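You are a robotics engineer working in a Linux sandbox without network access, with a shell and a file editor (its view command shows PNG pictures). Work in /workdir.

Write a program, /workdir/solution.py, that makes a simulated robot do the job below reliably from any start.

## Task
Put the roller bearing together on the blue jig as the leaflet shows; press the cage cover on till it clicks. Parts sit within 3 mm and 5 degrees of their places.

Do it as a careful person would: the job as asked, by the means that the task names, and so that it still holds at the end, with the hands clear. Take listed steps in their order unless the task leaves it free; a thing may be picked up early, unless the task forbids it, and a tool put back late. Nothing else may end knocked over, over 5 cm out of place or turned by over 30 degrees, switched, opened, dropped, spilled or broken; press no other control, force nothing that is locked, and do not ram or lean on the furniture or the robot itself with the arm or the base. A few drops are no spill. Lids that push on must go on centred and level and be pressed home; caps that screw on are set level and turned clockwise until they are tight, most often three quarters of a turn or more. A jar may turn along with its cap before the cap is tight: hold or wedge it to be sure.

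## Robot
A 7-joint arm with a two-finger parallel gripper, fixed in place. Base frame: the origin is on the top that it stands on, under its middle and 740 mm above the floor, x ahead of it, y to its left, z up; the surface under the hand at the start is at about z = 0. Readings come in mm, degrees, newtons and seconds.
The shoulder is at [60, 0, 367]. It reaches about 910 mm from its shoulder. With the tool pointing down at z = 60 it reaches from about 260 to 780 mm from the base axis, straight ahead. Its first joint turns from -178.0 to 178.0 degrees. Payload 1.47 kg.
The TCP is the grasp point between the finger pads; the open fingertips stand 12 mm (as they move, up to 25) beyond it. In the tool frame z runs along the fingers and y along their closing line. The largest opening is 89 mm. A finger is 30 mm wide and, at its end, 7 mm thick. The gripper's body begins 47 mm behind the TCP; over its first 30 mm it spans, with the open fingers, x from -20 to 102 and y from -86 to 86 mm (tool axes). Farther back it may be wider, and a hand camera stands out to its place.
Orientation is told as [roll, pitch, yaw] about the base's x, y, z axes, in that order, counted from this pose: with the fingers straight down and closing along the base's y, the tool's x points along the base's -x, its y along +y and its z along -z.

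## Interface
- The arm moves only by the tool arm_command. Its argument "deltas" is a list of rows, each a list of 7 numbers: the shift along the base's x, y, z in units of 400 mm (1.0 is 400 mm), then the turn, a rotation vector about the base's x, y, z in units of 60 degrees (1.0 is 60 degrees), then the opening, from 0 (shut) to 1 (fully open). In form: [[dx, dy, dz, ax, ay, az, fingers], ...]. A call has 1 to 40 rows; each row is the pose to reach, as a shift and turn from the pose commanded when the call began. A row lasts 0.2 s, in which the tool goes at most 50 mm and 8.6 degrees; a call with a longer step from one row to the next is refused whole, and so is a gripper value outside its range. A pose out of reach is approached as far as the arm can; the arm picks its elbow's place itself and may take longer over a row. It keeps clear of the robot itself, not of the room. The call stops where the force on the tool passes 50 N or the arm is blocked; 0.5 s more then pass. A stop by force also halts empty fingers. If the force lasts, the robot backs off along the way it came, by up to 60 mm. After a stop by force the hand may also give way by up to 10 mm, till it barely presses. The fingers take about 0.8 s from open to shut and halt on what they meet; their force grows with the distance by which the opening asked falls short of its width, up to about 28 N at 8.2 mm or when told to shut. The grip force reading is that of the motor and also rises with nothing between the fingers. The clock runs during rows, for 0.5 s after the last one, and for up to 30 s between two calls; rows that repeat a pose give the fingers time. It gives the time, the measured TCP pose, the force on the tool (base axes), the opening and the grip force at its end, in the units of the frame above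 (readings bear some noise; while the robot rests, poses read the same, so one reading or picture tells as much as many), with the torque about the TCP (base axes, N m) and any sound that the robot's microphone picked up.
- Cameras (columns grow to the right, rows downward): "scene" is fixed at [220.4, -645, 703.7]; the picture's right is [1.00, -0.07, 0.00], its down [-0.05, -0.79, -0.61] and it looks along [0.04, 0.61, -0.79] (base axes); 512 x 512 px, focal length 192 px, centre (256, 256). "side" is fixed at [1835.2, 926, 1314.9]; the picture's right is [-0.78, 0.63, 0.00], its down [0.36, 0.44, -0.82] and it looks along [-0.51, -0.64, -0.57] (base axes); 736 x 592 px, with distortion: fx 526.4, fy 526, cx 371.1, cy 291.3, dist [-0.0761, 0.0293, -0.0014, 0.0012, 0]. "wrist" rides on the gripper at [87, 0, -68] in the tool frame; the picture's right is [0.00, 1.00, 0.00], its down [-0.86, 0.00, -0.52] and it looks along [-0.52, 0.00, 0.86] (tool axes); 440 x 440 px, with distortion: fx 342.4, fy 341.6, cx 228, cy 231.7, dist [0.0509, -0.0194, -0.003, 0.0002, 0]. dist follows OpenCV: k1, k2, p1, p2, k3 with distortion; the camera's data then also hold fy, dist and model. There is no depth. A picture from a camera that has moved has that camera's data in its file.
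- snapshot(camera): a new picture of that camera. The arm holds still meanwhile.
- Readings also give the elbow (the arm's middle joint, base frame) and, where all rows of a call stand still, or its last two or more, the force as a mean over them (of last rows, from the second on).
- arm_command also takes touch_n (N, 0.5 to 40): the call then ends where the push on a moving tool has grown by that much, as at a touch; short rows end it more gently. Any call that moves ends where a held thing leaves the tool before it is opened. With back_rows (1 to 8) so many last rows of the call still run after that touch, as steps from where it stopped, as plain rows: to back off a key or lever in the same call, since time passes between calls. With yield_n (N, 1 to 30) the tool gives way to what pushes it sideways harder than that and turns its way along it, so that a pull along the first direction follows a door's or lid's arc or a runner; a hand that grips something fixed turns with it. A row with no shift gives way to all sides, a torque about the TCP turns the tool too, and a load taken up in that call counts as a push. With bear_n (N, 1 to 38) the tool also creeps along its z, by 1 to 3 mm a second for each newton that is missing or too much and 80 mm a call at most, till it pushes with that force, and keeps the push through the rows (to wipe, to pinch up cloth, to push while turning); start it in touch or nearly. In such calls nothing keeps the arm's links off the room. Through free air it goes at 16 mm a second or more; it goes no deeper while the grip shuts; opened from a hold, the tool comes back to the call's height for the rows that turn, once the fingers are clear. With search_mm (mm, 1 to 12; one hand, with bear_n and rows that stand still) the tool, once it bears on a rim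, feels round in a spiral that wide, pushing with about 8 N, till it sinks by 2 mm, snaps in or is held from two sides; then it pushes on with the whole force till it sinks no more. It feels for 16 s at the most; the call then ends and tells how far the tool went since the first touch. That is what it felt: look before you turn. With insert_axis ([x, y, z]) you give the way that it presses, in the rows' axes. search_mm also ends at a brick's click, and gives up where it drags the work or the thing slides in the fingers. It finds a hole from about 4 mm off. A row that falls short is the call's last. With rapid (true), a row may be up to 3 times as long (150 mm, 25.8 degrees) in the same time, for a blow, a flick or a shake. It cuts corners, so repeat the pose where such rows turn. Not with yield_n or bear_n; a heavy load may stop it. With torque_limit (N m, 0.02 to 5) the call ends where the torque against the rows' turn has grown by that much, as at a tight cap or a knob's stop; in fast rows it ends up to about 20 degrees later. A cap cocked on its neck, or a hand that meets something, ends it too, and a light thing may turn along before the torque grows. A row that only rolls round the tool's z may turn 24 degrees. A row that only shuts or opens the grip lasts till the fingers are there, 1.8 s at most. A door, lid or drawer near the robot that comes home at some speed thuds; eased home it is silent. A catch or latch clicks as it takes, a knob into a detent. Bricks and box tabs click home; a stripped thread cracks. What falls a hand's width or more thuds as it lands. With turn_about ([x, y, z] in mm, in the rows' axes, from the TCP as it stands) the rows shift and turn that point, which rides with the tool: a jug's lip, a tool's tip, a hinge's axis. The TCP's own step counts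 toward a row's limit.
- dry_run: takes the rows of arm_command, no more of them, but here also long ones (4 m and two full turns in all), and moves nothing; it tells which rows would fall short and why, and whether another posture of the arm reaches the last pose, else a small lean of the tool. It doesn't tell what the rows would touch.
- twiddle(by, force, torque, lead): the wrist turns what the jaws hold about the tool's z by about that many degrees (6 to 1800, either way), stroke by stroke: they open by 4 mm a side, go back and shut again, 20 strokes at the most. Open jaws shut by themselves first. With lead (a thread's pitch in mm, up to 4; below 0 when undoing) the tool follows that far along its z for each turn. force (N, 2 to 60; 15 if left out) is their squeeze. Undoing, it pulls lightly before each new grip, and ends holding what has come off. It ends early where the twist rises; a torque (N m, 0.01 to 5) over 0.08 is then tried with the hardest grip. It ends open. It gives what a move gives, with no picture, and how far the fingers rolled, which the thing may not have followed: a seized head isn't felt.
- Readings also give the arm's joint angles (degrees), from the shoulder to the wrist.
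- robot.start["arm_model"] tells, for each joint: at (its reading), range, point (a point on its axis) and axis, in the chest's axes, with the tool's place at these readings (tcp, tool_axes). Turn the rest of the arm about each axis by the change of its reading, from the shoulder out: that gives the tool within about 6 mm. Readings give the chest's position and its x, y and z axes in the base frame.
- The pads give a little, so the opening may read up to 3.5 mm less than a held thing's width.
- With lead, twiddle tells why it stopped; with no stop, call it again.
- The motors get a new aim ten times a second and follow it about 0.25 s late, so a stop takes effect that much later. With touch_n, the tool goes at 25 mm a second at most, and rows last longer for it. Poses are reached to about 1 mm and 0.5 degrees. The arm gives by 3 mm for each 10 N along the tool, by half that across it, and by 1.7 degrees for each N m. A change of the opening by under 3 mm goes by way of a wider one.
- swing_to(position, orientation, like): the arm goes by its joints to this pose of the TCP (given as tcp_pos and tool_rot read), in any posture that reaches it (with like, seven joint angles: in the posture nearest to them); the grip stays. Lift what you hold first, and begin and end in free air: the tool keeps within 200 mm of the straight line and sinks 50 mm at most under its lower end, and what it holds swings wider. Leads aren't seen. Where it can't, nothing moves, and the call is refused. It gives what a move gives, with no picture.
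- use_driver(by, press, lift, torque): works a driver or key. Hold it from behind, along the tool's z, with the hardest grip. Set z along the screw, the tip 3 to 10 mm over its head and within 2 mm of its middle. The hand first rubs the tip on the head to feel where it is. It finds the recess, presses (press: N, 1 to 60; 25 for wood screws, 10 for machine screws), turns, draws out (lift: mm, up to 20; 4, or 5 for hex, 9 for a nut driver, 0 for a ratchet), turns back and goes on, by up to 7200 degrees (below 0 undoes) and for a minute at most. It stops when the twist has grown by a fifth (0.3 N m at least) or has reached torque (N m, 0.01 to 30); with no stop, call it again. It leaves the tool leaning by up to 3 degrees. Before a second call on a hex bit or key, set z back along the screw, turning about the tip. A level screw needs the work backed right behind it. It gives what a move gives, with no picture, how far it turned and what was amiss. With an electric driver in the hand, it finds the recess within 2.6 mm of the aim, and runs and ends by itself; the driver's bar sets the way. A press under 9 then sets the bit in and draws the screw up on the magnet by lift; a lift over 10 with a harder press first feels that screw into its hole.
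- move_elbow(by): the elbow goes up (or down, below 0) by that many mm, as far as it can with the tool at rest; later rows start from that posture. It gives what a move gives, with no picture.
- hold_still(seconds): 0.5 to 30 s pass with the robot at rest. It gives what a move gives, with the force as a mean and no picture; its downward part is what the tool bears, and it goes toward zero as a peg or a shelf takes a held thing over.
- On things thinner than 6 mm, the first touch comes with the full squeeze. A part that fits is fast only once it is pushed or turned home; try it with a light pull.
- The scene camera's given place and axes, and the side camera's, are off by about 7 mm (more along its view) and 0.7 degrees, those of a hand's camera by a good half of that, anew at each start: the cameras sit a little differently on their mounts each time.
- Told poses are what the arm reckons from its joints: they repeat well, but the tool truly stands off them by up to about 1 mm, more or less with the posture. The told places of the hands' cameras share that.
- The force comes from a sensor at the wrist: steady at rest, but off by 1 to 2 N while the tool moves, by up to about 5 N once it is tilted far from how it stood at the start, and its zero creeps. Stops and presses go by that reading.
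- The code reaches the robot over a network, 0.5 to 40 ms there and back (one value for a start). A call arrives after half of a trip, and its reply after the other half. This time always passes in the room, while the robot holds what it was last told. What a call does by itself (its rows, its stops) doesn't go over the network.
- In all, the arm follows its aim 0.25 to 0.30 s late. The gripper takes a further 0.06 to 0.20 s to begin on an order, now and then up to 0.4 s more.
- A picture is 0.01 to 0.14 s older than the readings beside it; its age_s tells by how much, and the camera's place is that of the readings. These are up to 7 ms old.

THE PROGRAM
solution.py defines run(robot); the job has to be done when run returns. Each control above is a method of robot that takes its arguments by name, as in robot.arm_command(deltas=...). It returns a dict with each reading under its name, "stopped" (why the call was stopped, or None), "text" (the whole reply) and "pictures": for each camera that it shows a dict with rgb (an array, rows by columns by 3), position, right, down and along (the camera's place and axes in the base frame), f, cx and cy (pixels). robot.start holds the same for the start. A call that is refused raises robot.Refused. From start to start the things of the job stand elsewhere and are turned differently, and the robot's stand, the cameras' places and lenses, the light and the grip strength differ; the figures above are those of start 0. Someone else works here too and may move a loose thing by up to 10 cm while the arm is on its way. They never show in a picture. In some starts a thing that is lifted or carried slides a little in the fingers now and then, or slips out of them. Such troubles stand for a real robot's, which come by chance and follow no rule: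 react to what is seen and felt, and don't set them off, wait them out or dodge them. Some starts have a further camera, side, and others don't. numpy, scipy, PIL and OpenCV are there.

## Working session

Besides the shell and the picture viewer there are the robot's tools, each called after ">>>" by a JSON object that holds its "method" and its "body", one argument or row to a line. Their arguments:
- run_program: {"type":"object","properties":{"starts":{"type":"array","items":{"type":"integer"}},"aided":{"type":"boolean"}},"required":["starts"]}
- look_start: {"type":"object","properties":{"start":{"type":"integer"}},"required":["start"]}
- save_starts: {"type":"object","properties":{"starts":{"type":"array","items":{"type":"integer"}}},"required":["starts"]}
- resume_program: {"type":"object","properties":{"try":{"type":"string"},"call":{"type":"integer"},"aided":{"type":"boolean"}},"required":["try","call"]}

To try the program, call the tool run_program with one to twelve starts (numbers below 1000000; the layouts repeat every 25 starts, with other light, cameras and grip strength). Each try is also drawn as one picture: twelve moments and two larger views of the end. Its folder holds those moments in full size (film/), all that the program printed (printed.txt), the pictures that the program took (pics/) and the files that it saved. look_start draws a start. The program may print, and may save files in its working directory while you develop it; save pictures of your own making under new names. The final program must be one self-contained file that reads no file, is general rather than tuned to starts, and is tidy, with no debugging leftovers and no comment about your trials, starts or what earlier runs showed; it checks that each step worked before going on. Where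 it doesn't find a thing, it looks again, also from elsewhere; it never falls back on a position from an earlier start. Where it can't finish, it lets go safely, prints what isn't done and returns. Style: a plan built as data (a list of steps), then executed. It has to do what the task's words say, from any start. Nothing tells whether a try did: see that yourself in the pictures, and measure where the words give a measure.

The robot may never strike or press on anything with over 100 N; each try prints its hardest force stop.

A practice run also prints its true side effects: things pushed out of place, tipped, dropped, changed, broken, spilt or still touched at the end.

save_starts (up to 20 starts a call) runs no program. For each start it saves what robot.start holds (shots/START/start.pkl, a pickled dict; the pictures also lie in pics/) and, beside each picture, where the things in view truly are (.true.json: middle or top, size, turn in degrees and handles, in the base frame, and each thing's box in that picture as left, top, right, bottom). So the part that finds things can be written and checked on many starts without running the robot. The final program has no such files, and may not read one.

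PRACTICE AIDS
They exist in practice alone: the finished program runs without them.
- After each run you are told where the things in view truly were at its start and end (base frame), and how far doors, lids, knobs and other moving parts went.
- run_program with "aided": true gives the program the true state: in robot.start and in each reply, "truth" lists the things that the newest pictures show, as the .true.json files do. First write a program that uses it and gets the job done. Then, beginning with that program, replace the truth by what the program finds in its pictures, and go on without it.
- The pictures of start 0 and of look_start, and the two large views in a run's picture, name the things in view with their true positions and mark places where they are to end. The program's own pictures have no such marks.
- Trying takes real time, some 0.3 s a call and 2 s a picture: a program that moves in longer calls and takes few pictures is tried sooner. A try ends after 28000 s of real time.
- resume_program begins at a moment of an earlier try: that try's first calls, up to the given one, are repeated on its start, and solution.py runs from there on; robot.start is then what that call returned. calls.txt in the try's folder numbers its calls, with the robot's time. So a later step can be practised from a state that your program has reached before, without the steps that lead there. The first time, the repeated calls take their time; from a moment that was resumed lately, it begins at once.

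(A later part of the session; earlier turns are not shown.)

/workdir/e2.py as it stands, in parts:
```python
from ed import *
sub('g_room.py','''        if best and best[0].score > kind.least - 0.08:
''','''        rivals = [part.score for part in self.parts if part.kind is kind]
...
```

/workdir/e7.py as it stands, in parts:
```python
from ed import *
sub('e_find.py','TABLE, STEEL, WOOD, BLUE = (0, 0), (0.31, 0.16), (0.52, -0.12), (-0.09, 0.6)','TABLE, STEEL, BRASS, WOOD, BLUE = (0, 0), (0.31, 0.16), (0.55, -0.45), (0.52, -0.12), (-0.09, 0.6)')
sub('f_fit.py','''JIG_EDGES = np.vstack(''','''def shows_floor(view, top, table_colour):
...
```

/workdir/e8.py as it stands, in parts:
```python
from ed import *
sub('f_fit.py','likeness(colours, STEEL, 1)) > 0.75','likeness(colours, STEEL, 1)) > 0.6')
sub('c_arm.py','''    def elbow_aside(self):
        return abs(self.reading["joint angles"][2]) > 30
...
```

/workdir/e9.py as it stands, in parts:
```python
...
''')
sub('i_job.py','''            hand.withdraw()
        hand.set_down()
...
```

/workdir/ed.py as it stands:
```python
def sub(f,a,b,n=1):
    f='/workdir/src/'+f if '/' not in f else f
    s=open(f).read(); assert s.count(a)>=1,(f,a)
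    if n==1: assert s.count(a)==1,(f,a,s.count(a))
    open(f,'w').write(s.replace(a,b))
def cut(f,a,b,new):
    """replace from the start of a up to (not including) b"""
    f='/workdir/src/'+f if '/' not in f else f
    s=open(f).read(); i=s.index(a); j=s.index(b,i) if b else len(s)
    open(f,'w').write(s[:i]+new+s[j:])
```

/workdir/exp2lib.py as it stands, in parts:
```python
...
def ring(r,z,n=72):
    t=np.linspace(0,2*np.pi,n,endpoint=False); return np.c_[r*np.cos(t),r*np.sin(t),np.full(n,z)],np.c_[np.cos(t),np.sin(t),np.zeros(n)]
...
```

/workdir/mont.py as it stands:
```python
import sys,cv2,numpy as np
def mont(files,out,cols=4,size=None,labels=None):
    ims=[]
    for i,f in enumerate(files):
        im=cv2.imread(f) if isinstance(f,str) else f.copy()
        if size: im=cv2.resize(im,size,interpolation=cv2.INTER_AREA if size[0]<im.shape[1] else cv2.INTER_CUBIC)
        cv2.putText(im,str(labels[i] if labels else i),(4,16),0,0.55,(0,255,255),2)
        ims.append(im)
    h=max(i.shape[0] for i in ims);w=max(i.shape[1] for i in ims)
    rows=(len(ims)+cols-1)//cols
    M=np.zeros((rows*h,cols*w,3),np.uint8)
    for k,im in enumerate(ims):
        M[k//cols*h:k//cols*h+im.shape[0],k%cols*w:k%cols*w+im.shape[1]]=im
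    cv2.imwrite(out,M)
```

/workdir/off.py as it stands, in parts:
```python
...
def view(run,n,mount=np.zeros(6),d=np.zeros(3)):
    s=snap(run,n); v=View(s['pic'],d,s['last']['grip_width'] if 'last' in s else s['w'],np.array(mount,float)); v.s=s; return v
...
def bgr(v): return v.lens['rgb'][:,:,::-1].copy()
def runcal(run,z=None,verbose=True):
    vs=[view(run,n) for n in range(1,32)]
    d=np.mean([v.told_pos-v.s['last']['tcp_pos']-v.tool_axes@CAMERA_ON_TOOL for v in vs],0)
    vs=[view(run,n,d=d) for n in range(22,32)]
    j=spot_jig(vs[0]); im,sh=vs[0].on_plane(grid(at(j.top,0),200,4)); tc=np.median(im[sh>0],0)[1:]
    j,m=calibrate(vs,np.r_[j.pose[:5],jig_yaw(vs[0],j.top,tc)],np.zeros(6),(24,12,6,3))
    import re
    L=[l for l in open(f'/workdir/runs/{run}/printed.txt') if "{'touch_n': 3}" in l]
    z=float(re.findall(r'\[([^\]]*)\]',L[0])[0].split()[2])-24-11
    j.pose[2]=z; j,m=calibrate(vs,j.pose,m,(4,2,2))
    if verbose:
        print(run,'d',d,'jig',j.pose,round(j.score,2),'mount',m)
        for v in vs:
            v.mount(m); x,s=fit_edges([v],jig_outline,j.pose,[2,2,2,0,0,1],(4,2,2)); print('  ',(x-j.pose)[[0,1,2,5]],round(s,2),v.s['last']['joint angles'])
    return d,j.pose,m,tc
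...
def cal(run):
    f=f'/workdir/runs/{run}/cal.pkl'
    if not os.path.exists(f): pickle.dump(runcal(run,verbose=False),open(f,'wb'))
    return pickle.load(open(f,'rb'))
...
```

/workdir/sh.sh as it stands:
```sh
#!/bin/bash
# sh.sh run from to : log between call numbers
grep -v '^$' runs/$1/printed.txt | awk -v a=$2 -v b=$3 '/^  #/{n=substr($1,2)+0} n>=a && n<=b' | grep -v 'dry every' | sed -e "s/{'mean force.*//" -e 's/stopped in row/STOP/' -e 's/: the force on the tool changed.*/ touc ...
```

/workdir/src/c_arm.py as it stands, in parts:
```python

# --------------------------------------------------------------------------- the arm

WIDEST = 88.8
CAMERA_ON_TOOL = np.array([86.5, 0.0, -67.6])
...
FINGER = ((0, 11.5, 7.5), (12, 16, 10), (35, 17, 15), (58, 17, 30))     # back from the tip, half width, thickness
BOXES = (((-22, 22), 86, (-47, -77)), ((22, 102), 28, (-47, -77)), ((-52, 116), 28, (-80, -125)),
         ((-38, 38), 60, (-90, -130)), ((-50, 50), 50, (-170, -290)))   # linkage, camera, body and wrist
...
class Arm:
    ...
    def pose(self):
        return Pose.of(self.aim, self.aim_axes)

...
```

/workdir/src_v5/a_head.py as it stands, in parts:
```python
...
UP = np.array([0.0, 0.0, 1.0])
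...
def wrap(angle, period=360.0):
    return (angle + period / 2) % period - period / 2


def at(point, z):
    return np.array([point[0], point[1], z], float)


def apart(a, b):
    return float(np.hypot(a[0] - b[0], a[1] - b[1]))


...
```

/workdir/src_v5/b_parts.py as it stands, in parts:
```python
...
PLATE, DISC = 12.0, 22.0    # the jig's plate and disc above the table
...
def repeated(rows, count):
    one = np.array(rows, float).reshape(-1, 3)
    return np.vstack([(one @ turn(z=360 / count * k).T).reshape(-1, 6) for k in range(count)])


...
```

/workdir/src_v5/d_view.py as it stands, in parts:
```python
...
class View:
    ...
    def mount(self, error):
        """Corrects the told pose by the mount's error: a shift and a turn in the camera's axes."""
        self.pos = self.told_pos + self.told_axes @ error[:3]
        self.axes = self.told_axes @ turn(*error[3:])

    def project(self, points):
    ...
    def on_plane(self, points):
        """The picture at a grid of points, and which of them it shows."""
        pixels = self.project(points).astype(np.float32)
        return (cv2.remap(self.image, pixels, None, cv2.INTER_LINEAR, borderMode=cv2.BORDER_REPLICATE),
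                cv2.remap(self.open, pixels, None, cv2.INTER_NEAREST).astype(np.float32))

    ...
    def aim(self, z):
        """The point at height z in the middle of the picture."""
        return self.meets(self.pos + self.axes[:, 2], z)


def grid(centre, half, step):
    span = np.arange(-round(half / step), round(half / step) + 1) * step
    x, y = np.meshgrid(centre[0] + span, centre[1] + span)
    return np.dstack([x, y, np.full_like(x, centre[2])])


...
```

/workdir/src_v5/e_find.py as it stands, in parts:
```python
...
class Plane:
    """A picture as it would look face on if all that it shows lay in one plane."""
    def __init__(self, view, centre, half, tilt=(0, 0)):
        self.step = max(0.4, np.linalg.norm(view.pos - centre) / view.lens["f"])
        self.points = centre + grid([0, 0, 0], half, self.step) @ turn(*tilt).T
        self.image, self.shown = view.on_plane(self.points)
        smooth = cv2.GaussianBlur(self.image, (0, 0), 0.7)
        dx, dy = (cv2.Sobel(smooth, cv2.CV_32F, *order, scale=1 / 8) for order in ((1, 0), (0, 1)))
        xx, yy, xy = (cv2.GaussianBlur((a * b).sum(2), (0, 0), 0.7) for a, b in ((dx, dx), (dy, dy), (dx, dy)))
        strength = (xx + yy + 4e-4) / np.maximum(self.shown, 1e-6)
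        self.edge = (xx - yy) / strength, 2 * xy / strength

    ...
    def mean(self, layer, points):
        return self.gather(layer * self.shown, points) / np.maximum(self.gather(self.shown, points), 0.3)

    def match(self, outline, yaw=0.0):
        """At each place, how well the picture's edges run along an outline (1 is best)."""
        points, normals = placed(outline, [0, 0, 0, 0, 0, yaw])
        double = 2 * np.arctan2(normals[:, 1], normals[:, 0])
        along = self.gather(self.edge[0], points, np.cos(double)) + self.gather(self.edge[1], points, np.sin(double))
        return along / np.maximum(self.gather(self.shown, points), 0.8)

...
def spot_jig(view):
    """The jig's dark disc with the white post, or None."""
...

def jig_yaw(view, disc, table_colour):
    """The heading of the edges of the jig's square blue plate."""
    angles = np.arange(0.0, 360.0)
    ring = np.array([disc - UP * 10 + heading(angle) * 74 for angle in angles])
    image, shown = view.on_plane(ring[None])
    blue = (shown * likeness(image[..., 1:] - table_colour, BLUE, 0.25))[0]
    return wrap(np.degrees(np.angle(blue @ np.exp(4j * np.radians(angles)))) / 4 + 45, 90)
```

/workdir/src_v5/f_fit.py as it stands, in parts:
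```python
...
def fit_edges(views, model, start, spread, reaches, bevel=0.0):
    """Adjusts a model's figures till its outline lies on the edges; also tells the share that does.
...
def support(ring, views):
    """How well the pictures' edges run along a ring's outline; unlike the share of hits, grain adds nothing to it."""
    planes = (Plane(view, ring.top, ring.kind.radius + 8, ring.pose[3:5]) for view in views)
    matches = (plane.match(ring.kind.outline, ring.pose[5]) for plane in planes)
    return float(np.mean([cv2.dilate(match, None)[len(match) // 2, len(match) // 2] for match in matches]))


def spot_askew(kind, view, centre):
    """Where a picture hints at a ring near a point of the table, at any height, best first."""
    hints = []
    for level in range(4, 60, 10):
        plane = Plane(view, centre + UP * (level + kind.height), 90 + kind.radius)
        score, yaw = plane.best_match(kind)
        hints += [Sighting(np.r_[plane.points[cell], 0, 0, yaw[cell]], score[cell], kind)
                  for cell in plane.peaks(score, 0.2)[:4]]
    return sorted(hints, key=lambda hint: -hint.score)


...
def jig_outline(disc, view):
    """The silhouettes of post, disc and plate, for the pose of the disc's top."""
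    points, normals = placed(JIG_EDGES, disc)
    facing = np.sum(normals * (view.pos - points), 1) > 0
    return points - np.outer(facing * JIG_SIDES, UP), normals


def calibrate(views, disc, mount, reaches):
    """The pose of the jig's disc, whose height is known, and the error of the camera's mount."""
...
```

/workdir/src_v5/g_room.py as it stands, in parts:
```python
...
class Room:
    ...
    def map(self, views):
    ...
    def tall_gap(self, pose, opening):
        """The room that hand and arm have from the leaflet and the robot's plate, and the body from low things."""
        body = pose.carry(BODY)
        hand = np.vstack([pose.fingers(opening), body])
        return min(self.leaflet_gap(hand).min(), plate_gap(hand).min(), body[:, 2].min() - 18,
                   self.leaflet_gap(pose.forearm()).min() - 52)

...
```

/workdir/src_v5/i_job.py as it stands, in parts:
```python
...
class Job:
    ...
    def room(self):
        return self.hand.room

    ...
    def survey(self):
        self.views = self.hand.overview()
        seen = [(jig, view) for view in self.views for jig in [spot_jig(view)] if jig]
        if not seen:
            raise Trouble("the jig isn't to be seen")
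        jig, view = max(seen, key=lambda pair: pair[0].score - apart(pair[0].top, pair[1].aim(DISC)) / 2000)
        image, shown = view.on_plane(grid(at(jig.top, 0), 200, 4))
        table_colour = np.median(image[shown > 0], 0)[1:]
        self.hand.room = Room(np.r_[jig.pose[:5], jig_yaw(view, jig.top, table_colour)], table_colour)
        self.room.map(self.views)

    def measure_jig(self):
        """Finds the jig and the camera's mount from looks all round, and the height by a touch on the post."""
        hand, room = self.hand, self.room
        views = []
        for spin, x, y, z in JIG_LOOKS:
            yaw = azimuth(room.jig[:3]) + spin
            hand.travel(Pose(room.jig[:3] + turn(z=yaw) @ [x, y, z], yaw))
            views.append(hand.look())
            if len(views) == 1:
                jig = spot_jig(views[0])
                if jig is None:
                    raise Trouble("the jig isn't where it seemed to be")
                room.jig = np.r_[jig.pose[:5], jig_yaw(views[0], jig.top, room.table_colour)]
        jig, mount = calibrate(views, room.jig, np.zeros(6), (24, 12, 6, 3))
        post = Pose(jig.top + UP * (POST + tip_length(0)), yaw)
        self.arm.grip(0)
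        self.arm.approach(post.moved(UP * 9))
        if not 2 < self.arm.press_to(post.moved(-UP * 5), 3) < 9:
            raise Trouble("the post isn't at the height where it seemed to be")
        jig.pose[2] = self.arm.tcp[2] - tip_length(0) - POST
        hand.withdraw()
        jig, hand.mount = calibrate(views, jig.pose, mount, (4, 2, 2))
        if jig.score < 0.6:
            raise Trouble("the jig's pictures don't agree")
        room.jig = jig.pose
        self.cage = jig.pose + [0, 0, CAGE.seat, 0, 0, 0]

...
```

```bash
cd /workdir; ./sh.sh 035_start429 335 600 160 | grep -v '^  #[0-9]* [0-9]*  t' | grep -v 'snap [0-9]*$' | sed -e "s/{'touch_n': \([0-9.]*\)}/T\1/" -e 's/ J\[[^]]*\]//' | cut -c1-130
```

```text
   cage [ 1.83 -0.76 -0.74] 0.71
== lower the inner ring between the rollers
   pin ribbed inner ring [ 0.  -0.5 -0. ] [22.1 -0.  -0. ] 0.79
  #344 4 T4.0 t399.1 [521.5 313.1 38.1] [-0.1 -0.3 -120.0] F[-0.3 0.1 -0.4] w76.5 g0.1  
   hold ribbed inner ring [-0.8   0.42  0.  ] 0.79
  #351 4 T5 t408.0 [525.3 183.6 77.2] [0.0 -0.1 -157.1] F[-0.5 0.1 -2.7] w64.3 g27.8  
  #352 7 T7 t410.0 [522.5 183.9 66.1] [0.0 -0.1 -157.1] F[-1.2 0.0 -2.8] w64.3 g27.6 STOP 7 touch
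   short 1.0
   seated ribbed inner ring [-0.27 -0.43  0.  ] 0.7
== press the cage cover on
   pin cage cover [ 0.5  0.2 -0. ] [23.1  0.  -0. ] 0.86
  #367 4 T4.0 t423.9 [726.1 355.6 31.2] [0.0 17.9 -134.7] F[0.1 0.9 0.1] w88.8 g0.0  
press the cage cover on: the part slipped out of the fingers
   seated cage cover [-0.77 -1.01  0.  ] 0.47
   askew cage cover [([732.4, 356.8, 21.2, 2.5, 0.7, 0.0], 0.9)]
   pin cage cover [ 0.2  0.  -0.4] [22.7  0.  -0. ] 0.89
  #395 3 T4.0 t453.3 [728.3 353.9 29.9] [0.0 25.9 -150.1] F[0.3 1.0 -0.3] w88.8 g0.1  
  #402 13 T4.0 t463.6 [645.6 100.1 18.2] [0.1 26.1 -179.6] F[-0.2 0.3 -1.1] w86.8 g27.8 STOP 10 touch
   pin cage cover [-0.7  0.4 -0. ] [ 5.1  0.  -0. ] 0.93
  #414 4 T4.0 t476.3 [650.3 100.1 14.1] [0.0 0.0 -164.6] F[-0.1 0.2 0.1] w88.8 g0.0  
   hold cage cover [ 0.49  0.21 -0.  ] 0.87
  #423 5 T7 t487.5 [523.7 183.6 61.0] [-0.1 -0.1 -179.7] F[-1.2 -0.2 0.5] w86.3 g27.8 STOP 5 touch
   short 2.6
   hold cage cover [ 0.93 -0.12 -0.  ] 0.74
  #431 5 T7 t495.6 [523.5 183.4 60.7] [-0.1 -0.1 -179.7] F[-0.7 -0.1 0.2] w86.3 g27.7 STOP 5 touch
   short 2.3
   hold cage cover [-0.2 -1.1  0. ] 0.58
  #439 5 T7 t503.7 [524.0 183.1 61.6] [-0.4 -0.2 -179.6] F[-0.8 0.2 -0.8] w86.3 g27.7 STOP 5 touch
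   short 3.2
   hold cage cover [-0.18 -0.88  0.01] 0.57
  #446 5 T7 t510.5 [523.1 182.7 60.9] [-0.2 0.3 -179.5] F[-0.3 0.6 0.2] w86.3 g27.4 STOP 5 touch
   short 2.49
   hold cage cover [-0.18 -0.96  0.  ] 0.56
  #453 5 T7 t517.1 [524.4 178.5 62.8] [-0.3 0.2 -179.7] F[-0.1 -0.2 0.3] w86.3 g27.2 STOP 4 touch
   short 4.39
   hold cage cover [-1.35  1.36  0.  ] 0.66
   slid [-0.05  1.69 -1.24] [-1.1  0.6] 0.8
  #461 5 T7 t525.3 [523.8 183.2 60.1] [0.0 0.8 -179.8] F[-0.8 -0.1 -0.1] w86.3 g27.9 STOP 5 touch
   short 2.94
   hold cage cover [0.65 2.09 0.01] 0.69
   slid [-0.1   1.3  -0.21] [0.1 3.1] 0.98
  #469 5 T7 t533.4 [526.6 183.5 61.4] [-0.1 3.9 -179.8] F[0.1 -0.1 0.4] w86.3 g27.7 STOP 4 touch
   short 4.33
   hold cage cover [ 0.85 -1.22  0.06] 0.77
   slid [-0.05  0.14 -0.02] [-0.4  5. ] 0.99
  #478 13 T4.0 t542.2 [649.4 100.4 15.4] [0.2 8.9 -179.8] F[-0.3 0.1 0.2] w86.3 g27.8 STOP 11 touch
press the cage cover on: the cage cover doesn't go in as it is held
   seated cage cover [-0.61 -1.01  0.  ] 0.45
   pin cage cover [-0.7  0.7  0. ] [ 5.1  0.  -0. ] 0.93
  #494 4 T4.0 t558.6 [650.7 99.8 13.7] [0.2 0.0 -164.7] F[-0.1 0.2 0.1] w88.8 g0.0  
   hold cage cover [-0.    0.26 -0.  ] 0.88
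  #502 5 T7 t568.3 [524.1 183.4 61.1] [-0.2 -0.2 179.9] F[-0.7 0.2 0.5] w86.0 g27.7 STOP 5 touch
   short 2.8
   hold cage cover [ 1.    0.73 -0.  ] 0.74
   slid [ 0.09  0.11 -0.51] [0.5 3.7] 0.99
  #508 5 T7 t573.7 [523.3 183.3 60.8] [-0.4 3.4 179.9] F[-0.4 0.0 0.6] w86.0 g27.4 STOP 5 touch
   short 3.02
   hold cage cover [-3.58 -0.09 -0.21] 0.72
   slid [ 0.03  0.03 -0.1 ] [0.9 3.7] 0.99
  #517 13 T4.0 t582.5 [648.8 101.2 15.4] [-0.3 6.9 179.7] F[0.1 0.5 0.1] w86.0 g27.5 STOP 11 touch
press the cage cover on: the cage cover doesn't go in as it is held
   seated cage cover [-0.82 -0.76  0.  ] 0.44
   pin cage cover [-0.7  0.4 -0. ] [ 5.1  0.  -0. ] 0.93
  #533 4 T4.0 t599.0 [649.5 101.1 13.7] [-0.2 0.0 -164.9] F[0.0 0.2 0.2] w88.8 g0.1  
   hold cage cover [0.36 0.21 0.  ] 0.88
  #540 5 T7 t607.6 [523.5 183.6 61.0] [-0.1 0.1 -179.9] F[-1.6 -0.3 0.9] w86.8 g27.9 STOP 5 touch
   short 3.0
   hold cage cover [1.28 0.31 0.  ] 0.77
   slid [ 0.1   0.16 -0.27] [0.1 4. ] 1.0
  #549 13 T4.0 t616.5 [649.0 101.0 14.3] [-0.1 4.4 179.8] F[-0.1 0.4 -0.4] w86.8 g27.7 STOP 12 touch
press the cage cover on: the cage cover doesn't go in as it is held
   seated cage cover [-0.4  -1.05  0.  ] 0.46
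   pin cage cover [-0.5  0.5 -0. ] [ 5.1  0.  -0. ] 0.93
  #565 3 T4.0 t632.7 [649.9 101.0 14.1] [-0.2 0.0 -165.5] F[-0.1 0.3 0.2] w88.8 g0.1  
   hold cage cover [0.9  0.15 0.  ] 0.87
  #572 5 T7 t641.1 [523.8 183.4 61.3] [-0.1 0.1 -179.6] F[-1.0 0.1 0.4] w86.3 g28.0 STOP 4 touch
   short 2.8
   hold cage cover [ 0.95 -0.4   0.  ] 0.64
  #578 5 T7 t646.5 [523.2 183.2 58.8] [0.0 0.0 -179.6] F[0.1 0.6 -2.1] w86.3 g27.5 STOP 5 touch
   short 0.3
  #579 3 T10 t647.8 [523.4 183.3 58.8] [0.0 0.1 -179.7] F[-0.9 0.2 0.6] w86.3 g27.8 STOP 3 touch
   seated cage cover [ 0.26 -1.34  0.  ] 0.95
== make sure that the cover has clicked
== lower the outer ring over the rollers
   pin large outer ring [-0.8  0.1 -0. ] [27.1  0.  -0. ] 0.53
  #595 12 T4.0 t665.4 [583.3 394.0 28.5] [0.2 0.2 -165.0] F[0.1 0.2 0.3] w25.6 g0.1  
```

```bash
cd /workdir; python - <<'E'
from off import *
for run in ('035_start429','035_start431','035_start425'):
    d,j,m,tc=runcal(run)
E
```

```text
035_start429 d [-0.39  0.32  0.39] jig [522.3  183.68  22.1    0.     0.   -23.07] 0.7 mount [-3.36  1.86  8.48  0.08 -0.51  0.42]
   [-0.08 -0.28 -0.07  1.78] 0.8 [11.1, 11.3, 10.2, 123.5, -2.7, 45.4, 2.2]
   [-0.17 -0.28 -0.5   0.18] 0.74 [17.6, 26.7, 10.6, 112.7, -7.3, 41.3, 11.3]
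   [ 0.12  0.09  0.72 -1.21] 0.82 [5.5, 12.8, 8.4, 133.7, -3.4, 33.7, -4.7]
   [-0.18  0.1  -0.53 -0.51] 0.77 [26.4, 28.2, -4.1, 121.5, 3.9, 30.5, 78.5]
   [ 0.12 -0.34 -0.38 -0.3 ] 0.74 [42.1, 28.0, -20.9, 118.7, 16.2, 36.0, 149.0]
   [-0.35  0.86 -1.9   0.93] 0.72 [26.7, 21.8, -8.0, 120.2, 4.6, 38.4, 74.7]
   [0.13 0.01 0.1  1.17] 0.75 [-0.5, 26.3, 20.5, 121.6, -16.1, 34.6, -69.7]
   [-0.03  0.36  0.17 -0.91] 0.76 [-12.6, 35.2, 33.6, 117.7, -32.7, 36.3, -137.9]
   [ 0.05 -0.58 -0.48 -0.31] 0.77 [-7.3, 17.4, 25.2, 129.0, -12.5, 35.5, -73.8]
   [0.14 0.29 0.33 1.28] 0.79 [14.4, 32.2, 6.2, 120.7, -6.8, 27.6, 4.7]
035_start431 d [-0.33  0.47  0.43] jig [450.31 259.6   22.1    0.     0.    -0.06] 0.97 mount [ 1.51  1.41  1.06 -0.14 -0.13 -0.44]
   [ 0.27 -0.04  1.51  0.07] 1.0 [16.9, 6.4, 16.9, 130.2, -2.8, 43.9, 2.0]
   [ 0.07  0.52  0.88 -0.09] 0.99 [24.0, 22.5, 16.9, 120.1, -10.3, 38.8, 14.0]
   [ 0.   -0.08  0.38  0.28] 0.98 [11.0, 8.4, 14.7, 140.2, -4.2, 31.8, -4.6]
   [-0.   -0.13  0.33 -0.05] 0.99 [32.3, 24.4, 2.3, 128.3, -2.0, 27.6, 82.5]
   [ 0.06  0.05 -0.06  0.17] 0.94 [47.9, 22.7, -13.7, 126.1, 9.9, 32.1, 153.2]
   [ 0.18 -0.11 -0.   -0.09] 0.99 [32.6, 17.1, -1.5, 127.1, 0.7, 35.8, 77.1]
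   [0.03 0.2  0.59 0.04] 0.96 [6.8, 22.7, 24.9, 128.1, -17.7, 32.3, -68.5]
   [-0.15  0.    0.4  -0.04] 0.97 [-4.6, 32.4, 36.8, 124.2, -35.2, 33.9, -135.6]
   [-0.22  0.07  0.43  0.11] 1.0 [-1.1, 13.3, 30.9, 135.4, -12.6, 33.6, -74.1]
   [ 0.22  0.18  0.26 -0.1 ] 0.95 [22.4, 28.8, 10.2, 127.4, -11.9, 24.7, 8.5]
035_start425 d [-0.72  0.24  0.46] jig [501.96 133.62  22.1    0.     0.   -45.36] 0.92 mount [ 1.11  3.3   5.27  0.12 -0.02  0.06]
   [ 0.09 -0.14  0.31  0.03] 0.97 [8.6, 4.9, 8.5, 131.6, -0.8, 43.7, 0.8]
   [0.12 0.33 0.15 0.03] 0.91 [14.3, 21.1, 9.8, 121.3, -5.5, 38.2, 10.9]
   [ 0.18 -0.2   0.79  0.22] 0.99 [2.8, 7.4, 6.3, 141.2, -1.3, 31.7, -6.7]
   [ 0.14  0.07  0.04 -0.12] 0.94 [22.6, 23.7, -4.2, 129.5, 3.0, 27.1, 79.1]
   [-0.07 -0.04 -0.09 -0.12] 0.96 [38.1, 22.8, -20.3, 127.0, 14.7, 32.4, 149.8]
   [-0.17  0.35  0.12  0.03] 0.95 [23.4, 16.4, -8.8, 128.6, 4.3, 35.0, 74.3]
   [ 0.01  0.1  -0.05  0.31] 0.94 [-2.2, 20.7, 17.4, 129.7, -12.2, 31.0, -72.1]
   [ 0.12 -0.15 -0.33  0.01] 1.0 [-15.0, 29.2, 30.3, 125.9, -28.4, 31.5, -140.3]
   [ 0.1   0.14 -0.05  0.11] 0.97 [-9.4, 11.5, 22.8, 136.7, -8.4, 32.8, -77.0]
   [-0.07 -0.23 -0.08 -0.01] 0.94 [11.4, 27.8, 5.0, 128.7, -5.5, 23.7, 4.1]
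```

```bash
cd /workdir; cat > t44.py <<'E'
from off import *
run=sys.argv[1]
d,j,m,tc=runcal(run,verbose=False)
ims=[]
for n in (22,23,25,27,29,31):
    v=view(run,n,m,d)
    im=cv2.resize(bgr(v),None,fx=3,fy=3,interpolation=cv2.INTER_CUBIC)
    P,N=jig_outline(j,v)
    for q in v.project(P): cv2.circle(im,tuple(((q+.5)*3-.5).round().astype(int)),1,(0,0,255),-1)
    c=v.project(j[None,:3])[0]*3
    s=max(600,int(3*342*215/np.linalg.norm(v.pos-j[:3])))
    ims.append(cv2.resize(cv2.getRectSubPix(im,(s,s),tuple(map(float,c))),(600,600),interpolation=cv2.INTER_AREA))
cv2.imwrite('v/a.png',np.vstack([np.hstack(ims[:3]),np.hstack(ims[3:])]))
E
python t44.py 035_start429
```

```text
(no output)
```

View /workdir/v/a.png

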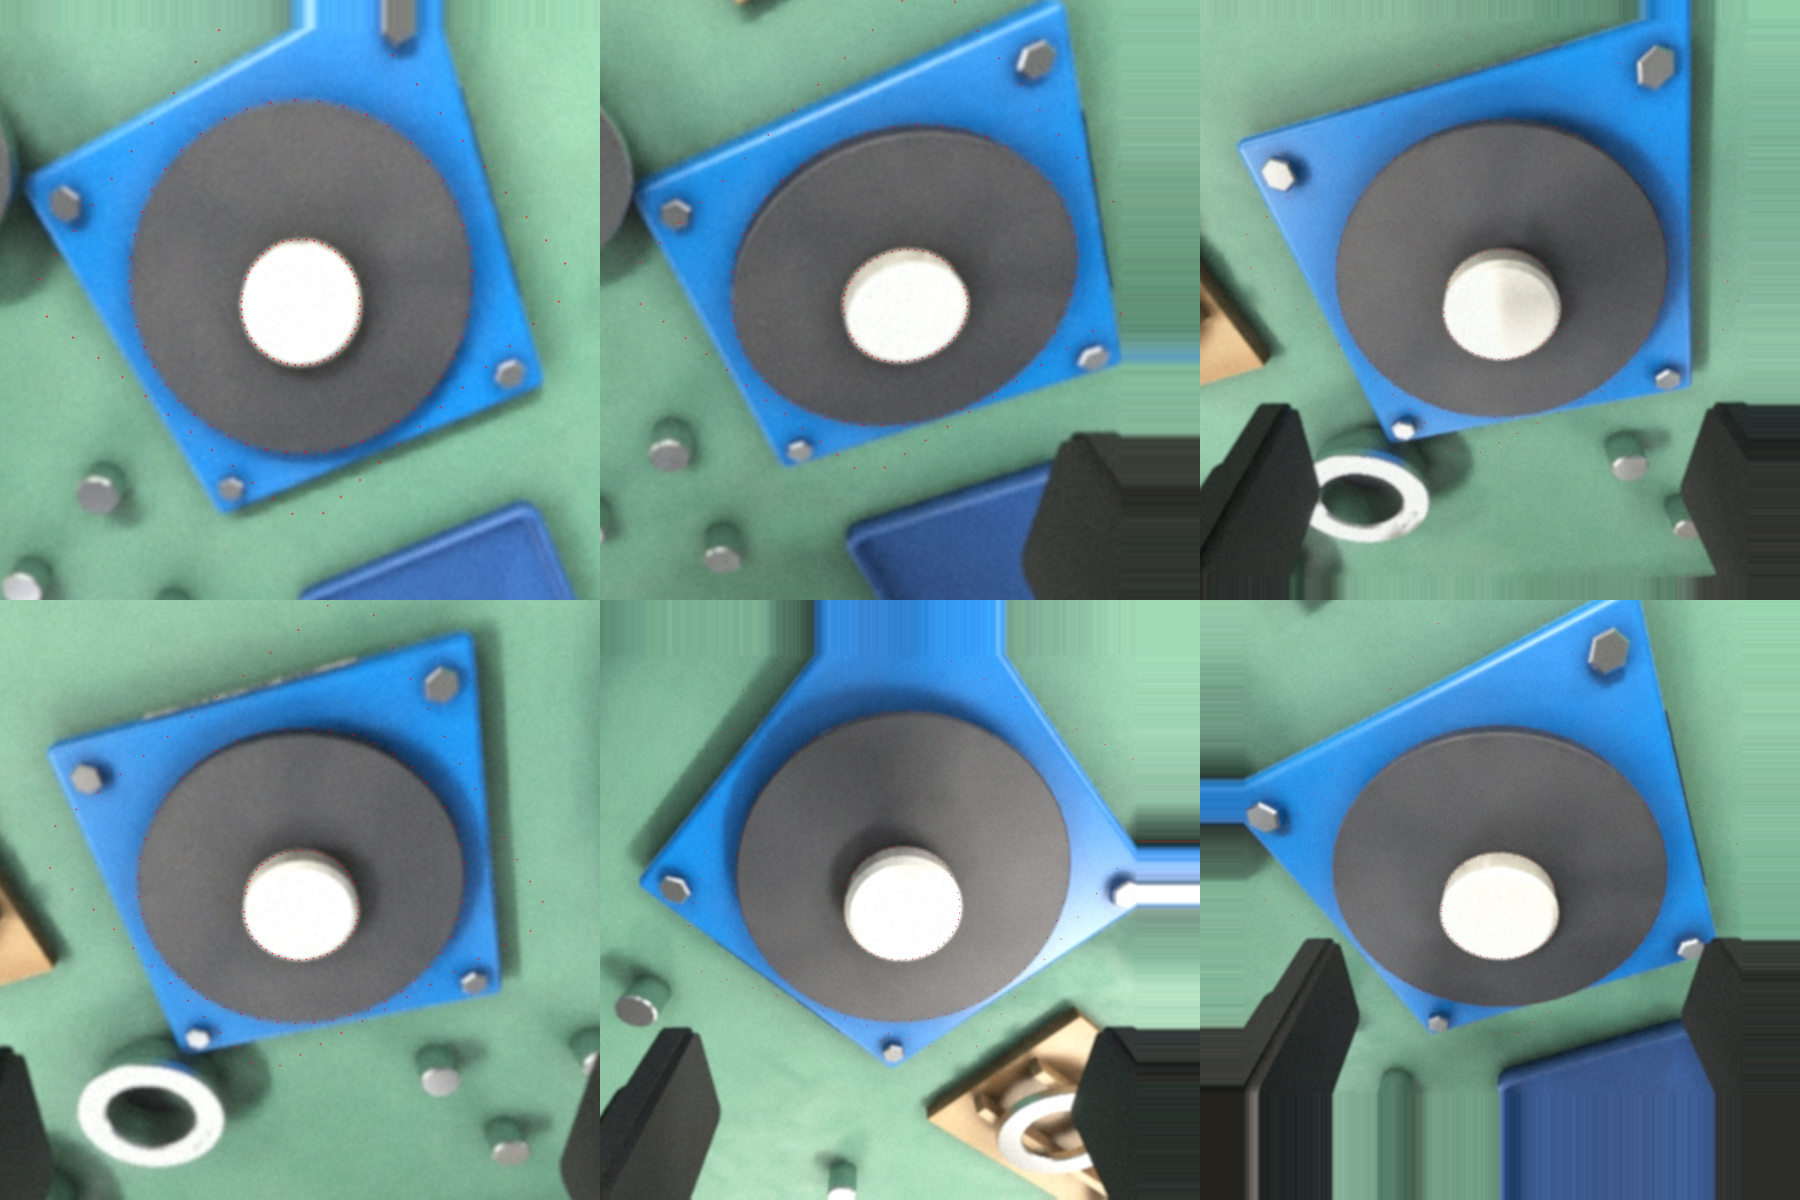

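```bash
cd /workdir; cat > t45.py <<'E'
from off import *
SQ=repeated([(x, y, 0, 1, 0, 0) for x in (67, 68.5, 70, 71.5, 73) for y in np.linspace(-62, 62, 16)], 4)
def new_yaw(view,disc):
    plane=Plane(view,disc-UP*(DISC-PLATE),100)
    yaws=np.arange(-45,45,2.0); mid=len(plane.points)//2
    s=np.array([plane.match(SQ,y)[mid,mid] for y in yaws])
    y=yaws[s.argmax()]
    return y,s.max(),s[np.abs(wrap(yaws-y,90))>12].max()
runs=[r for r in sorted(os.listdir('runs')) if r[:3] in ('020','021','022','023','032','033','034','035')]
for run in runs:
    try:
        vs=[view(run,n) for n in range(1,23)]
    except Exception as e: print(run,e); continue
    seen=[(jig,v) for v in vs[:21] for jig in [spot_jig(v)] if jig]
    jig,v=max(seen,key=lambda p:p[0].score-apart(p[0].top,p[1].aim(DISC))/2000)
    im,sh=v.on_plane(grid(at(jig.top,0),200,4)); tc=np.median(im[sh>0],0)[1:]
    j2=spot_jig(vs[21]); t=time.time()
    a=new_yaw(v,jig.top); b=new_yaw(vs[21],j2.top); t=time.time()-t
    o1,o2=jig_yaw(v,jig.top,tc),jig_yaw(vs[21],j2.top,tc)
    print(run,np.round(a,2),np.round(b,2),'old',np.round([wrap(o1-b[0],90),wrap(o2-b[0],90)]),'tc',tc,round(t,1))
E
timeout 575 python t45.py > o0.txt; awk '{print}' o0.txt | cut -c5-130
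```

```text
start10 [-45.     0.94   0.23] [-45.     0.81   0.18] old [5. 6.] tc [-0.33 -0.21] 0.9
start11 [-45.     0.94   0.26] [-45.     0.74   0.2 ] old [36.  7.] tc [-0.38 -0.18] 0.9
start131 [-1.    0.92  0.25] [1.   0.81 0.2 ] old [10. 11.] tc [-0.33 -0.15] 0.9
start156 [1.   0.89 0.23] [1.   0.59 0.19] old [5. 0.] tc [-0.31 -0.16] 1.0
start2 [-45.     0.94   0.28] [-45.     0.84   0.24] old [19. 15.] tc [-0.35 -0.13] 0.8
start31 [1.   0.93 0.26] [1.   0.85 0.21] old [ 8. 12.] tc [-0.39 -0.1 ] 0.9
start4 [-45.     0.94   0.25] [-45.     0.78   0.18] old [29.  4.] tc [-0.39 -0.17] 0.8
start56 [1.   0.93 0.26] [1.   0.76 0.28] old [19. 39.] tc [-0.28 -0.18] 1.0
start6 [-1.    0.93  0.27] [-1.    0.81  0.21] old [10.  8.] tc [-0.35 -0.14] 1.0
start7 [1.   0.93 0.24] [1.   0.82 0.21] old [10.  7.] tc [-0.34 -0.2 ] 1.0
start8 [-45.     0.94   0.26] [-45.     0.82   0.2 ] old [20.  6.] tc [-0.3  -0.17] 1.0
start9 [-1.    0.92  0.24] [-1.    0.78  0.21] old [25.  3.] tc [-0.23 -0.22] 1.0
start200 [-45.     0.95   0.24] [-45.     0.82   0.19] old [ 6. -0.] tc [-0.35 -0.08] 1.0
start206 [1.   0.94 0.26] [1.   0.83 0.2 ] old [10.  5.] tc [-0.3  -0.22] 1.1
start214 [-45.     0.92   0.27] [-45.     0.82   0.23] old [23. 16.] tc [-0.33 -0.22] 1.0
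start220 [-45.     0.94   0.25] [-45.     0.82   0.2 ] old [40.  3.] tc [-0.4  -0.09] 1.0
start226 [1.   0.93 0.26] [1.   0.8  0.21] old [8. 6.] tc [-0.28 -0.17] 0.9
start227 [-45.     0.93   0.29] [-45.     0.85   0.27] old [27. 31.] tc [-0.33 -0.21] 1.0
start229 [-45.     0.93   0.24] [-45.     0.74   0.17] old [7. 4.] tc [-0.35 -0.17] 1.0
start231 [-1.    0.88  0.24] [-1.    0.65  0.17] old [12. 11.] tc [-0.36 -0.19] 1.0
start233 [-45.     0.94   0.26] [-45.     0.88   0.22] old [18. 10.] tc [-0.35 -0.17] 1.0
start234 [-1.    0.92  0.23] [-1.    0.76  0.18] old [7. 2.] tc [-0.33 -0.17] 1.0
start235 [-45.     0.92   0.24] [-45.     0.81   0.19] old [11.  8.] tc [-0.33 -0.15] 1.0
start237 [-1.    0.94  0.27] [-1.    0.83  0.21] old [9. 8.] tc [-0.3  -0.18] 1.0
start238 [-45.     0.94   0.27] [-45.     0.81   0.25] old [35. 21.] tc [-0.37 -0.16] 1.0
start241 [1.   0.95 0.27] [1.  0.8 0.2] old [34.  0.] tc [-0.34 -0.15] 0.9
start246 [1.   0.94 0.27] [1.   0.83 0.22] old [7. 3.] tc [-0.31 -0.18] 1.0
start300 [-45.     0.92   0.21] [-45.     0.78   0.18] old [5. 2.] tc [-0.31 -0.17] 0.9
start303 [-1.    0.91  0.27] [-1.    0.72  0.18] old [4. 2.] tc [-0.31 -0.17] 1.0
start305 [-45.     0.95   0.24] [-45.     0.86   0.2 ] old [14. 19.] tc [-0.26 -0.25] 1.0
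start307 [-1.    0.94  0.26] [-1.    0.86  0.22] old [12.  8.] tc [-0.35 -0.14] 0.9
start311 [-45.     0.93   0.24] [-45.     0.72   0.17] old [4. 2.] tc [-0.36 -0.16] 1.0
start314 [-45.     0.92   0.27] [-45.     0.85   0.21] old [35. 35.] tc [-0.29 -0.21] 1.1
start315 [-45.     0.87   0.31] [-45.     0.71   0.31] old [33. 35.] tc [-0.35 -0.15] 1.0
start317 [-45.     0.92   0.23] [-45.     0.75   0.17] old [4. 2.] tc [-0.32 -0.18] 0.9
start318 [-45.     0.93   0.27] [-45.     0.86   0.2 ] old [16.  2.] tc [-0.32 -0.16] 0.9
start319 [-45.     0.93   0.25] [-43.     0.81   0.21] old [12.  2.] tc [-0.4  -0.07] 0.9
start320 [-45.     0.9    0.23] [-45.     0.55   0.18] old [2. 1.] tc [-0.37 -0.16] 1.1
start322 [-45.     0.95   0.29] [-45.     0.82   0.26] old [38.  7.] tc [-0.35 -0.15] 0.9
start323 [-45.     0.95   0.25] [-45.     0.82   0.19] old [8. 6.] tc [-0.28 -0.16] 0.9
start324 [-45.     0.92   0.28] [-43.     0.71   0.31] old [26. 36.] tc [-0.3  -0.19] 1.0
start401 [-1.    0.94  0.24] [-1.    0.83  0.21] old [21. 17.] tc [-0.35 -0.15] 0.9
start402 [-45.     0.95   0.27] [-45.     0.83   0.27] old [38. 29.] tc [-0.3  -0.23] 0.9
start404 [-45.     0.82   0.19] [-45.     0.82   0.19] old [5. 6.] tc [-0.36 -0.13] 1.4
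start408 [-45.     0.93   0.26] [-45.     0.87   0.2 ] old [17. 13.] tc [-0.4  -0.08] 1.4
start410 [-45.     0.94   0.24] [-45.     0.79   0.15] old [22. 15.] tc [-0.34 -0.13] 0.9
start412 [-1.    0.94  0.27] [-1.    0.88  0.21] old [18.  5.] tc [-0.36 -0.13] 1.0
start402 [-45.     0.95   0.28] [-45.     0.83   0.26] old [38. 31.] tc [-0.3  -0.22] 1.0
start410 [-45.     0.93   0.25] [-45.     0.78   0.16] old [20. 13.] tc [-0.34 -0.13] 0.9
start413 [-45.     0.94   0.25] [-45.     0.84   0.19] old [9. 8.] tc [-0.38 -0.12] 1.0
start421 [1.   0.9  0.25] [1.   0.76 0.18] old [5. 6.] tc [-0.31 -0.17] 0.9
start425 [-45.     0.92   0.26] [-45.     0.83   0.2 ] old [8. 0.] tc [-0.3  -0.22] 0.9
start426 [1.   0.94 0.25] [1.   0.83 0.21] old [6. 2.] tc [-0.37 -0.15] 0.9
start427 [-45.     0.93   0.25] [-45.     0.83   0.18] old [8. 4.] tc [-0.34 -0.14] 1.0
start428 [-1.    0.95  0.29] [-1.    0.85  0.21] old [23. 13.] tc [-0.36 -0.2 ] 0.9
start429 [-45.     0.92   0.28] [-45.     0.84   0.24] old [39. 36.] tc [-0.31 -0.16] 1.0
start430 [-45.     0.94   0.23] [-45.     0.81   0.18] old [13. 14.] tc [-0.37 -0.11] 1.1
start431 [-1.    0.95  0.27] [-1.    0.85  0.21] old [20. 12.] tc [-0.31 -0.16] 1.0
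start433 [-45.     0.94   0.26] [-45.     0.83   0.21] old [11.  9.] tc [-0.3 -0.2] 1.0
start434 [-1.    0.93  0.23] [-1.    0.78  0.18] old [11.  3.] tc [-0.36 -0.16] 0.9
start446 [1.   0.93 0.26] [1.   0.8  0.22] old [8. 3.] tc [-0.38 -0.15] 1.0
```

```bash
cd /workdir; python - <<'E'
from ed import *
cut('e_find.py','def jig_yaw','\n\n# ---------------------------------------------------------------------------','''def jig_yaw(view, disc):
    """The heading of the edges of the jig's square plate."""
    plane = Plane(view, disc - UP * (DISC - PLATE), 100)
    square = repeated([(x, y, 0, 1, 0, 0) for x in np.linspace(67, 73, 5) for y in np.linspace(-62, 62, 16)], 4)
    return max(range(-44, 46, 2), key=lambda yaw: plane.match(square, yaw)[plane.middle])
''') if False else None
s=open('src/e_find.py').read(); i=s.index('def jig_yaw')
open('src/e_find.py','w').write(s[:i]+'''def jig_yaw(view, disc):
    """The heading of the edges of the jig's square plate."""
    plane = Plane(view, disc - UP * (DISC - PLATE), 100)
    square = repeated([(x, y, 0, 1, 0, 0) for x in np.linspace(67, 73, 5) for y in np.linspace(-62, 62, 16)], 4)
    return max(range(-44, 46, 2), key=lambda yaw: plane.match(square, yaw)[plane.middle])
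''')
sub('e_find.py','''        self.image, self.shown = view.on_plane(self.points)
''','''        self.middle = (len(self.points) // 2,) * 2
        self.image, self.shown = view.on_plane(self.points)
''')
cut('f_fit.py','    planes = (Plane(view, ring.top','\n\ndef spot_askew','''    planes = (Plane(view, ring.top, ring.kind.radius + 8, ring.pose[3:5]) for view in views)
    return float(np.mean([cv2.dilate(plane.match(ring.kind.outline, ring.pose[5]), None)[plane.middle]
                          for plane in planes]))
''')
sub('i_job.py','jig_yaw(view, jig.top, table_colour)','jig_yaw(view, jig.top)')
sub('i_job.py','jig_yaw(views[0], jig.top, room.table_colour)','jig_yaw(views[0], jig.top)')
sub('/workdir/off.py','jig_yaw(vs[0],j.top,tc)','jig_yaw(vs[0],j.top)')
sub('c_arm.py','((-52, 116), 28, (-80, -125))','((-50, 116), 28, (-83, -125))')
sub('g_room.py','body[:, 2].min() - 18,','body[:, 2].min() - 14,')
E
tail -12 src/e_find.py; head -5 src/f_fit.py; rm runs/*/cal.pkl
cat > t46.py <<'E'
from off import *
runs=[r for r in sorted(os.listdir('runs')) if r[:3] in ('022','023','032','033','035')]
for run in runs[int(sys.argv[1])::2]:
    d,j,m,tc=cal(run)
    vs=[view(run,n,m,d) for n in range(22,32)]
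    J,m2=calibrate(vs,j,m,(2,))
    res=[]
    for v in vs:
        v.mount(m); x,s=fit_edges([v],jig_outline,j,[2,2,0,0,0,0],(3,2)); res.append((x-j)[:2])
    print(run[9:],round(J.score,2),'yaw',round(j[5],2),'m',m,'res',np.sqrt(np.mean(np.square(res),0)),np.abs(res).max().round(2),flush=True)
E
(timeout 570 python t46.py 0 > o0.txt & timeout 570 python t46.py 1 > o1.txt; wait); cat o0.txt o1.txt | sort -k2
```

```text
        beside = circles((16, 0), (26, 0)) if kind is COVER else circles((38, 0), (43, 0))
        on_wood = plane.mean(likeness(colours, WOOD), beside) > 0.3
        score *= on_wood == (centre[2] - kind.height > 9)
    return [Sighting(np.r_[plane.points[cell], 0, 0, yaw[cell]], score[cell], kind)
            for cell in plane.peaks(score, kind.least) if apart(plane.points[cell], centre) < half * 1.42]


def jig_yaw(view, disc):
    """The heading of the edges of the jig's square plate."""
    plane = Plane(view, disc - UP * (DISC - PLATE), 100)
    square = repeated([(x, y, 0, 1, 0, 0) for x in np.linspace(67, 73, 5) for y in np.linspace(-62, 62, 16)], 4)
    return max(range(-44, 46, 2), key=lambda yaw: plane.match(square, yaw)[plane.middle])


# --------------------------------------------------------------------------- measuring things

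def trace(view, points, normals, reach):
429 0.88 yaw -44.96 m [-3.42  2.03  8.73  0.15 -0.47  0.44] res [0.08 0.27] 0.46
307 0.89 yaw -0.01 m [-0.27 -0.36  3.82  0.32  0.5  -0.46] res [0.17 0.3 ] 0.48
314 0.89 yaw 45.15 m [ 0.22 -0.23  2.18 -0.04  0.09 -0.51] res [0.17 0.11] 0.34
319 0.92 yaw -44.98 m [ 3.02 -0.11 -0.44 -0.05 -0.11  0.72] res [0.13 0.08] 0.25
238 0.92 yaw -45.08 m [-3.6  -1.92  6.75 -0.18 -0.15  0.31] res [0.18 0.23] 0.48
427 0.92 yaw -45.09 m [-1.32 -1.75  0.4  -0.11 -0.01  0.33] res [0.12 0.11] 0.25
322 0.92 yaw -45.21 m [3.69 5.55 1.34 0.04 0.12 0.31] res [0.14 0.11] 0.28
425 0.92 yaw 44.64 m [ 1.11  3.3   5.27  0.12 -0.02  0.06] res [0.09 0.19] 0.4
315 0.93 yaw -44.91 m [ 1.4  -0.6  12.71  0.09 -0.09  0.04] res [0.09 0.12] 0.26
317 0.93 yaw -44.92 m [ 2.06 -2.98 -7.28 -0.14  0.21  0.26] res [0.1  0.15] 0.33
430 0.93 yaw -44.97 m [ 0.11  3.9   0.07 -0.08 -0.07 -0.03] res [0.07 0.15] 0.36
235 0.93 yaw -45.01 m [-0.47 -1.12  0.72  0.03  0.04 -0.  ] res [0.11 0.11] 0.24
446 0.93 yaw 0.03 m [-0.21  2.71  0.41  0.24 -0.19  0.31] res [0.17 0.21] 0.39
231 0.93 yaw 0.08 m [  1.96  -0.76 -10.08  -0.06  -0.05  -0.42] res [0.21 0.19] 0.44
233 0.93 yaw 45.16 m [ 1.39  0.56  3.27 -0.01  0.08 -0.16] res [0.12 0.13] 0.27
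401 0.94 yaw -0.08 m [ 0.22 -1.96 -0.83  0.04 -0.01 -0.11] res [0.07 0.1 ] 0.21
311 0.94 yaw -44.89 m [ 1.16  1.82 -6.25 -0.08  0.13 -0.01] res [0.12 0.12] 0.26
404 0.94 yaw -44.91 m [-2.35 -5.43  0.02 -0.07 -0.2  -0.02] res [0.09 0.16] 0.31
320 0.94 yaw -44.94 m [  1.93  -0.71 -10.26  -0.06  -0.3   -0.34] res [0.09 0.25] 0.73
229 0.94 yaw -45.09 m [ 6.28  4.36 -2.15 -0.02 -0.54  0.07] res [0.12 0.19] 0.49
410 0.94 yaw -45.19 m [ 1.59  2.66 -3.25  0.41  0.18 -0.27] res [0.09 0.15] 0.34
300 0.94 yaw 44.85 m [-3.22  1.73  3.52 -0.15  0.18  0.22] res [0.09 0.09] 0.15
408 0.94 yaw 45.0 m [ 1.1  -1.18  3.41  0.05 -0.29 -0.05] res [0.1  0.07] 0.19
227 0.94 yaw 45.01 m [-2.45  0.03  5.01  0.52  0.17  0.  ] res [0.12 0.15] 0.29
241 0.95 yaw -0.02 m [ 0.1  -0.52  0.33 -0.01  0.05  0.14] res [0.11 0.14] 0.25
412 0.95 yaw -0.03 m [ 2.68 -0.06  1.72  0.02  0.42 -0.53] res [0.1  0.11] 0.23
434 0.95 yaw 0.06 m [ 2.18 -1.08  0.2   0.06  0.14  0.01] res [0.05 0.07] 0.13
237 0.95 yaw 0.1 m [-2.01  4.03  3.4  -0.38 -0.21 -0.52] res [0.17 0.14] 0.34
431 0.96 yaw -0.06 m [ 1.52  1.4   1.06 -0.14 -0.13 -0.44] res [0.11 0.09] 0.22
234 0.96 yaw -0.2 m [-3.04  1.74 -1.97  0.06  0.15 -0.05] res [0.16 0.17] 0.46
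324 0.96 yaw -44.9 m [-0.96 -6.4   3.32  0.34 -0.23 -0.03] res [0.29 0.38] 1.16
226 0.96 yaw 0.0 m [ 2.15 -1.1  -2.9   0.02 -0.11  0.08] res [0.1  0.11] 0.2
246 0.96 yaw 0.19 m [ 1.32 -0.5   0.58 -0.06  0.09  0.02] res [0.17 0.16] 0.36
318 0.96 yaw 44.79 m [-1.83 -1.53  0.73 -0.    0.48 -0.22] res [0.12 0.11] 0.27
305 0.96 yaw 44.91 m [-0.79 -4.04  0.03  0.04  0.34 -0.06] res [0.11 0.14] 0.28
426 0.97 yaw -0.03 m [ 0.84  0.82  3.16  0.06 -0.12  0.48] res [0.09 0.06] 0.2
303 0.97 yaw -0.08 m [ 4.52 -0.2  -6.83 -0.14  0.2  -0.17] res [0.08 0.14] 0.26
323 0.97 yaw -44.96 m [-0.62  4.58  2.91 -0.13  0.17 -0.19] res [0.1  0.11] 0.18
428 0.97 yaw 0.05 m [ 1.01 -0.04  0.27 -0.13  0.1  -0.21] res [0.1  0.09] 0.19
402 0.97 yaw 45.03 m [-0.03 -1.07  6.4   0.21  0.66  0.02] res [0.09 0.1 ] 0.22
433 0.98 yaw 44.99 m [-2.76  0.34  1.41  0.08  0.29 -0.09] res [0.16 0.15] 0.34
```

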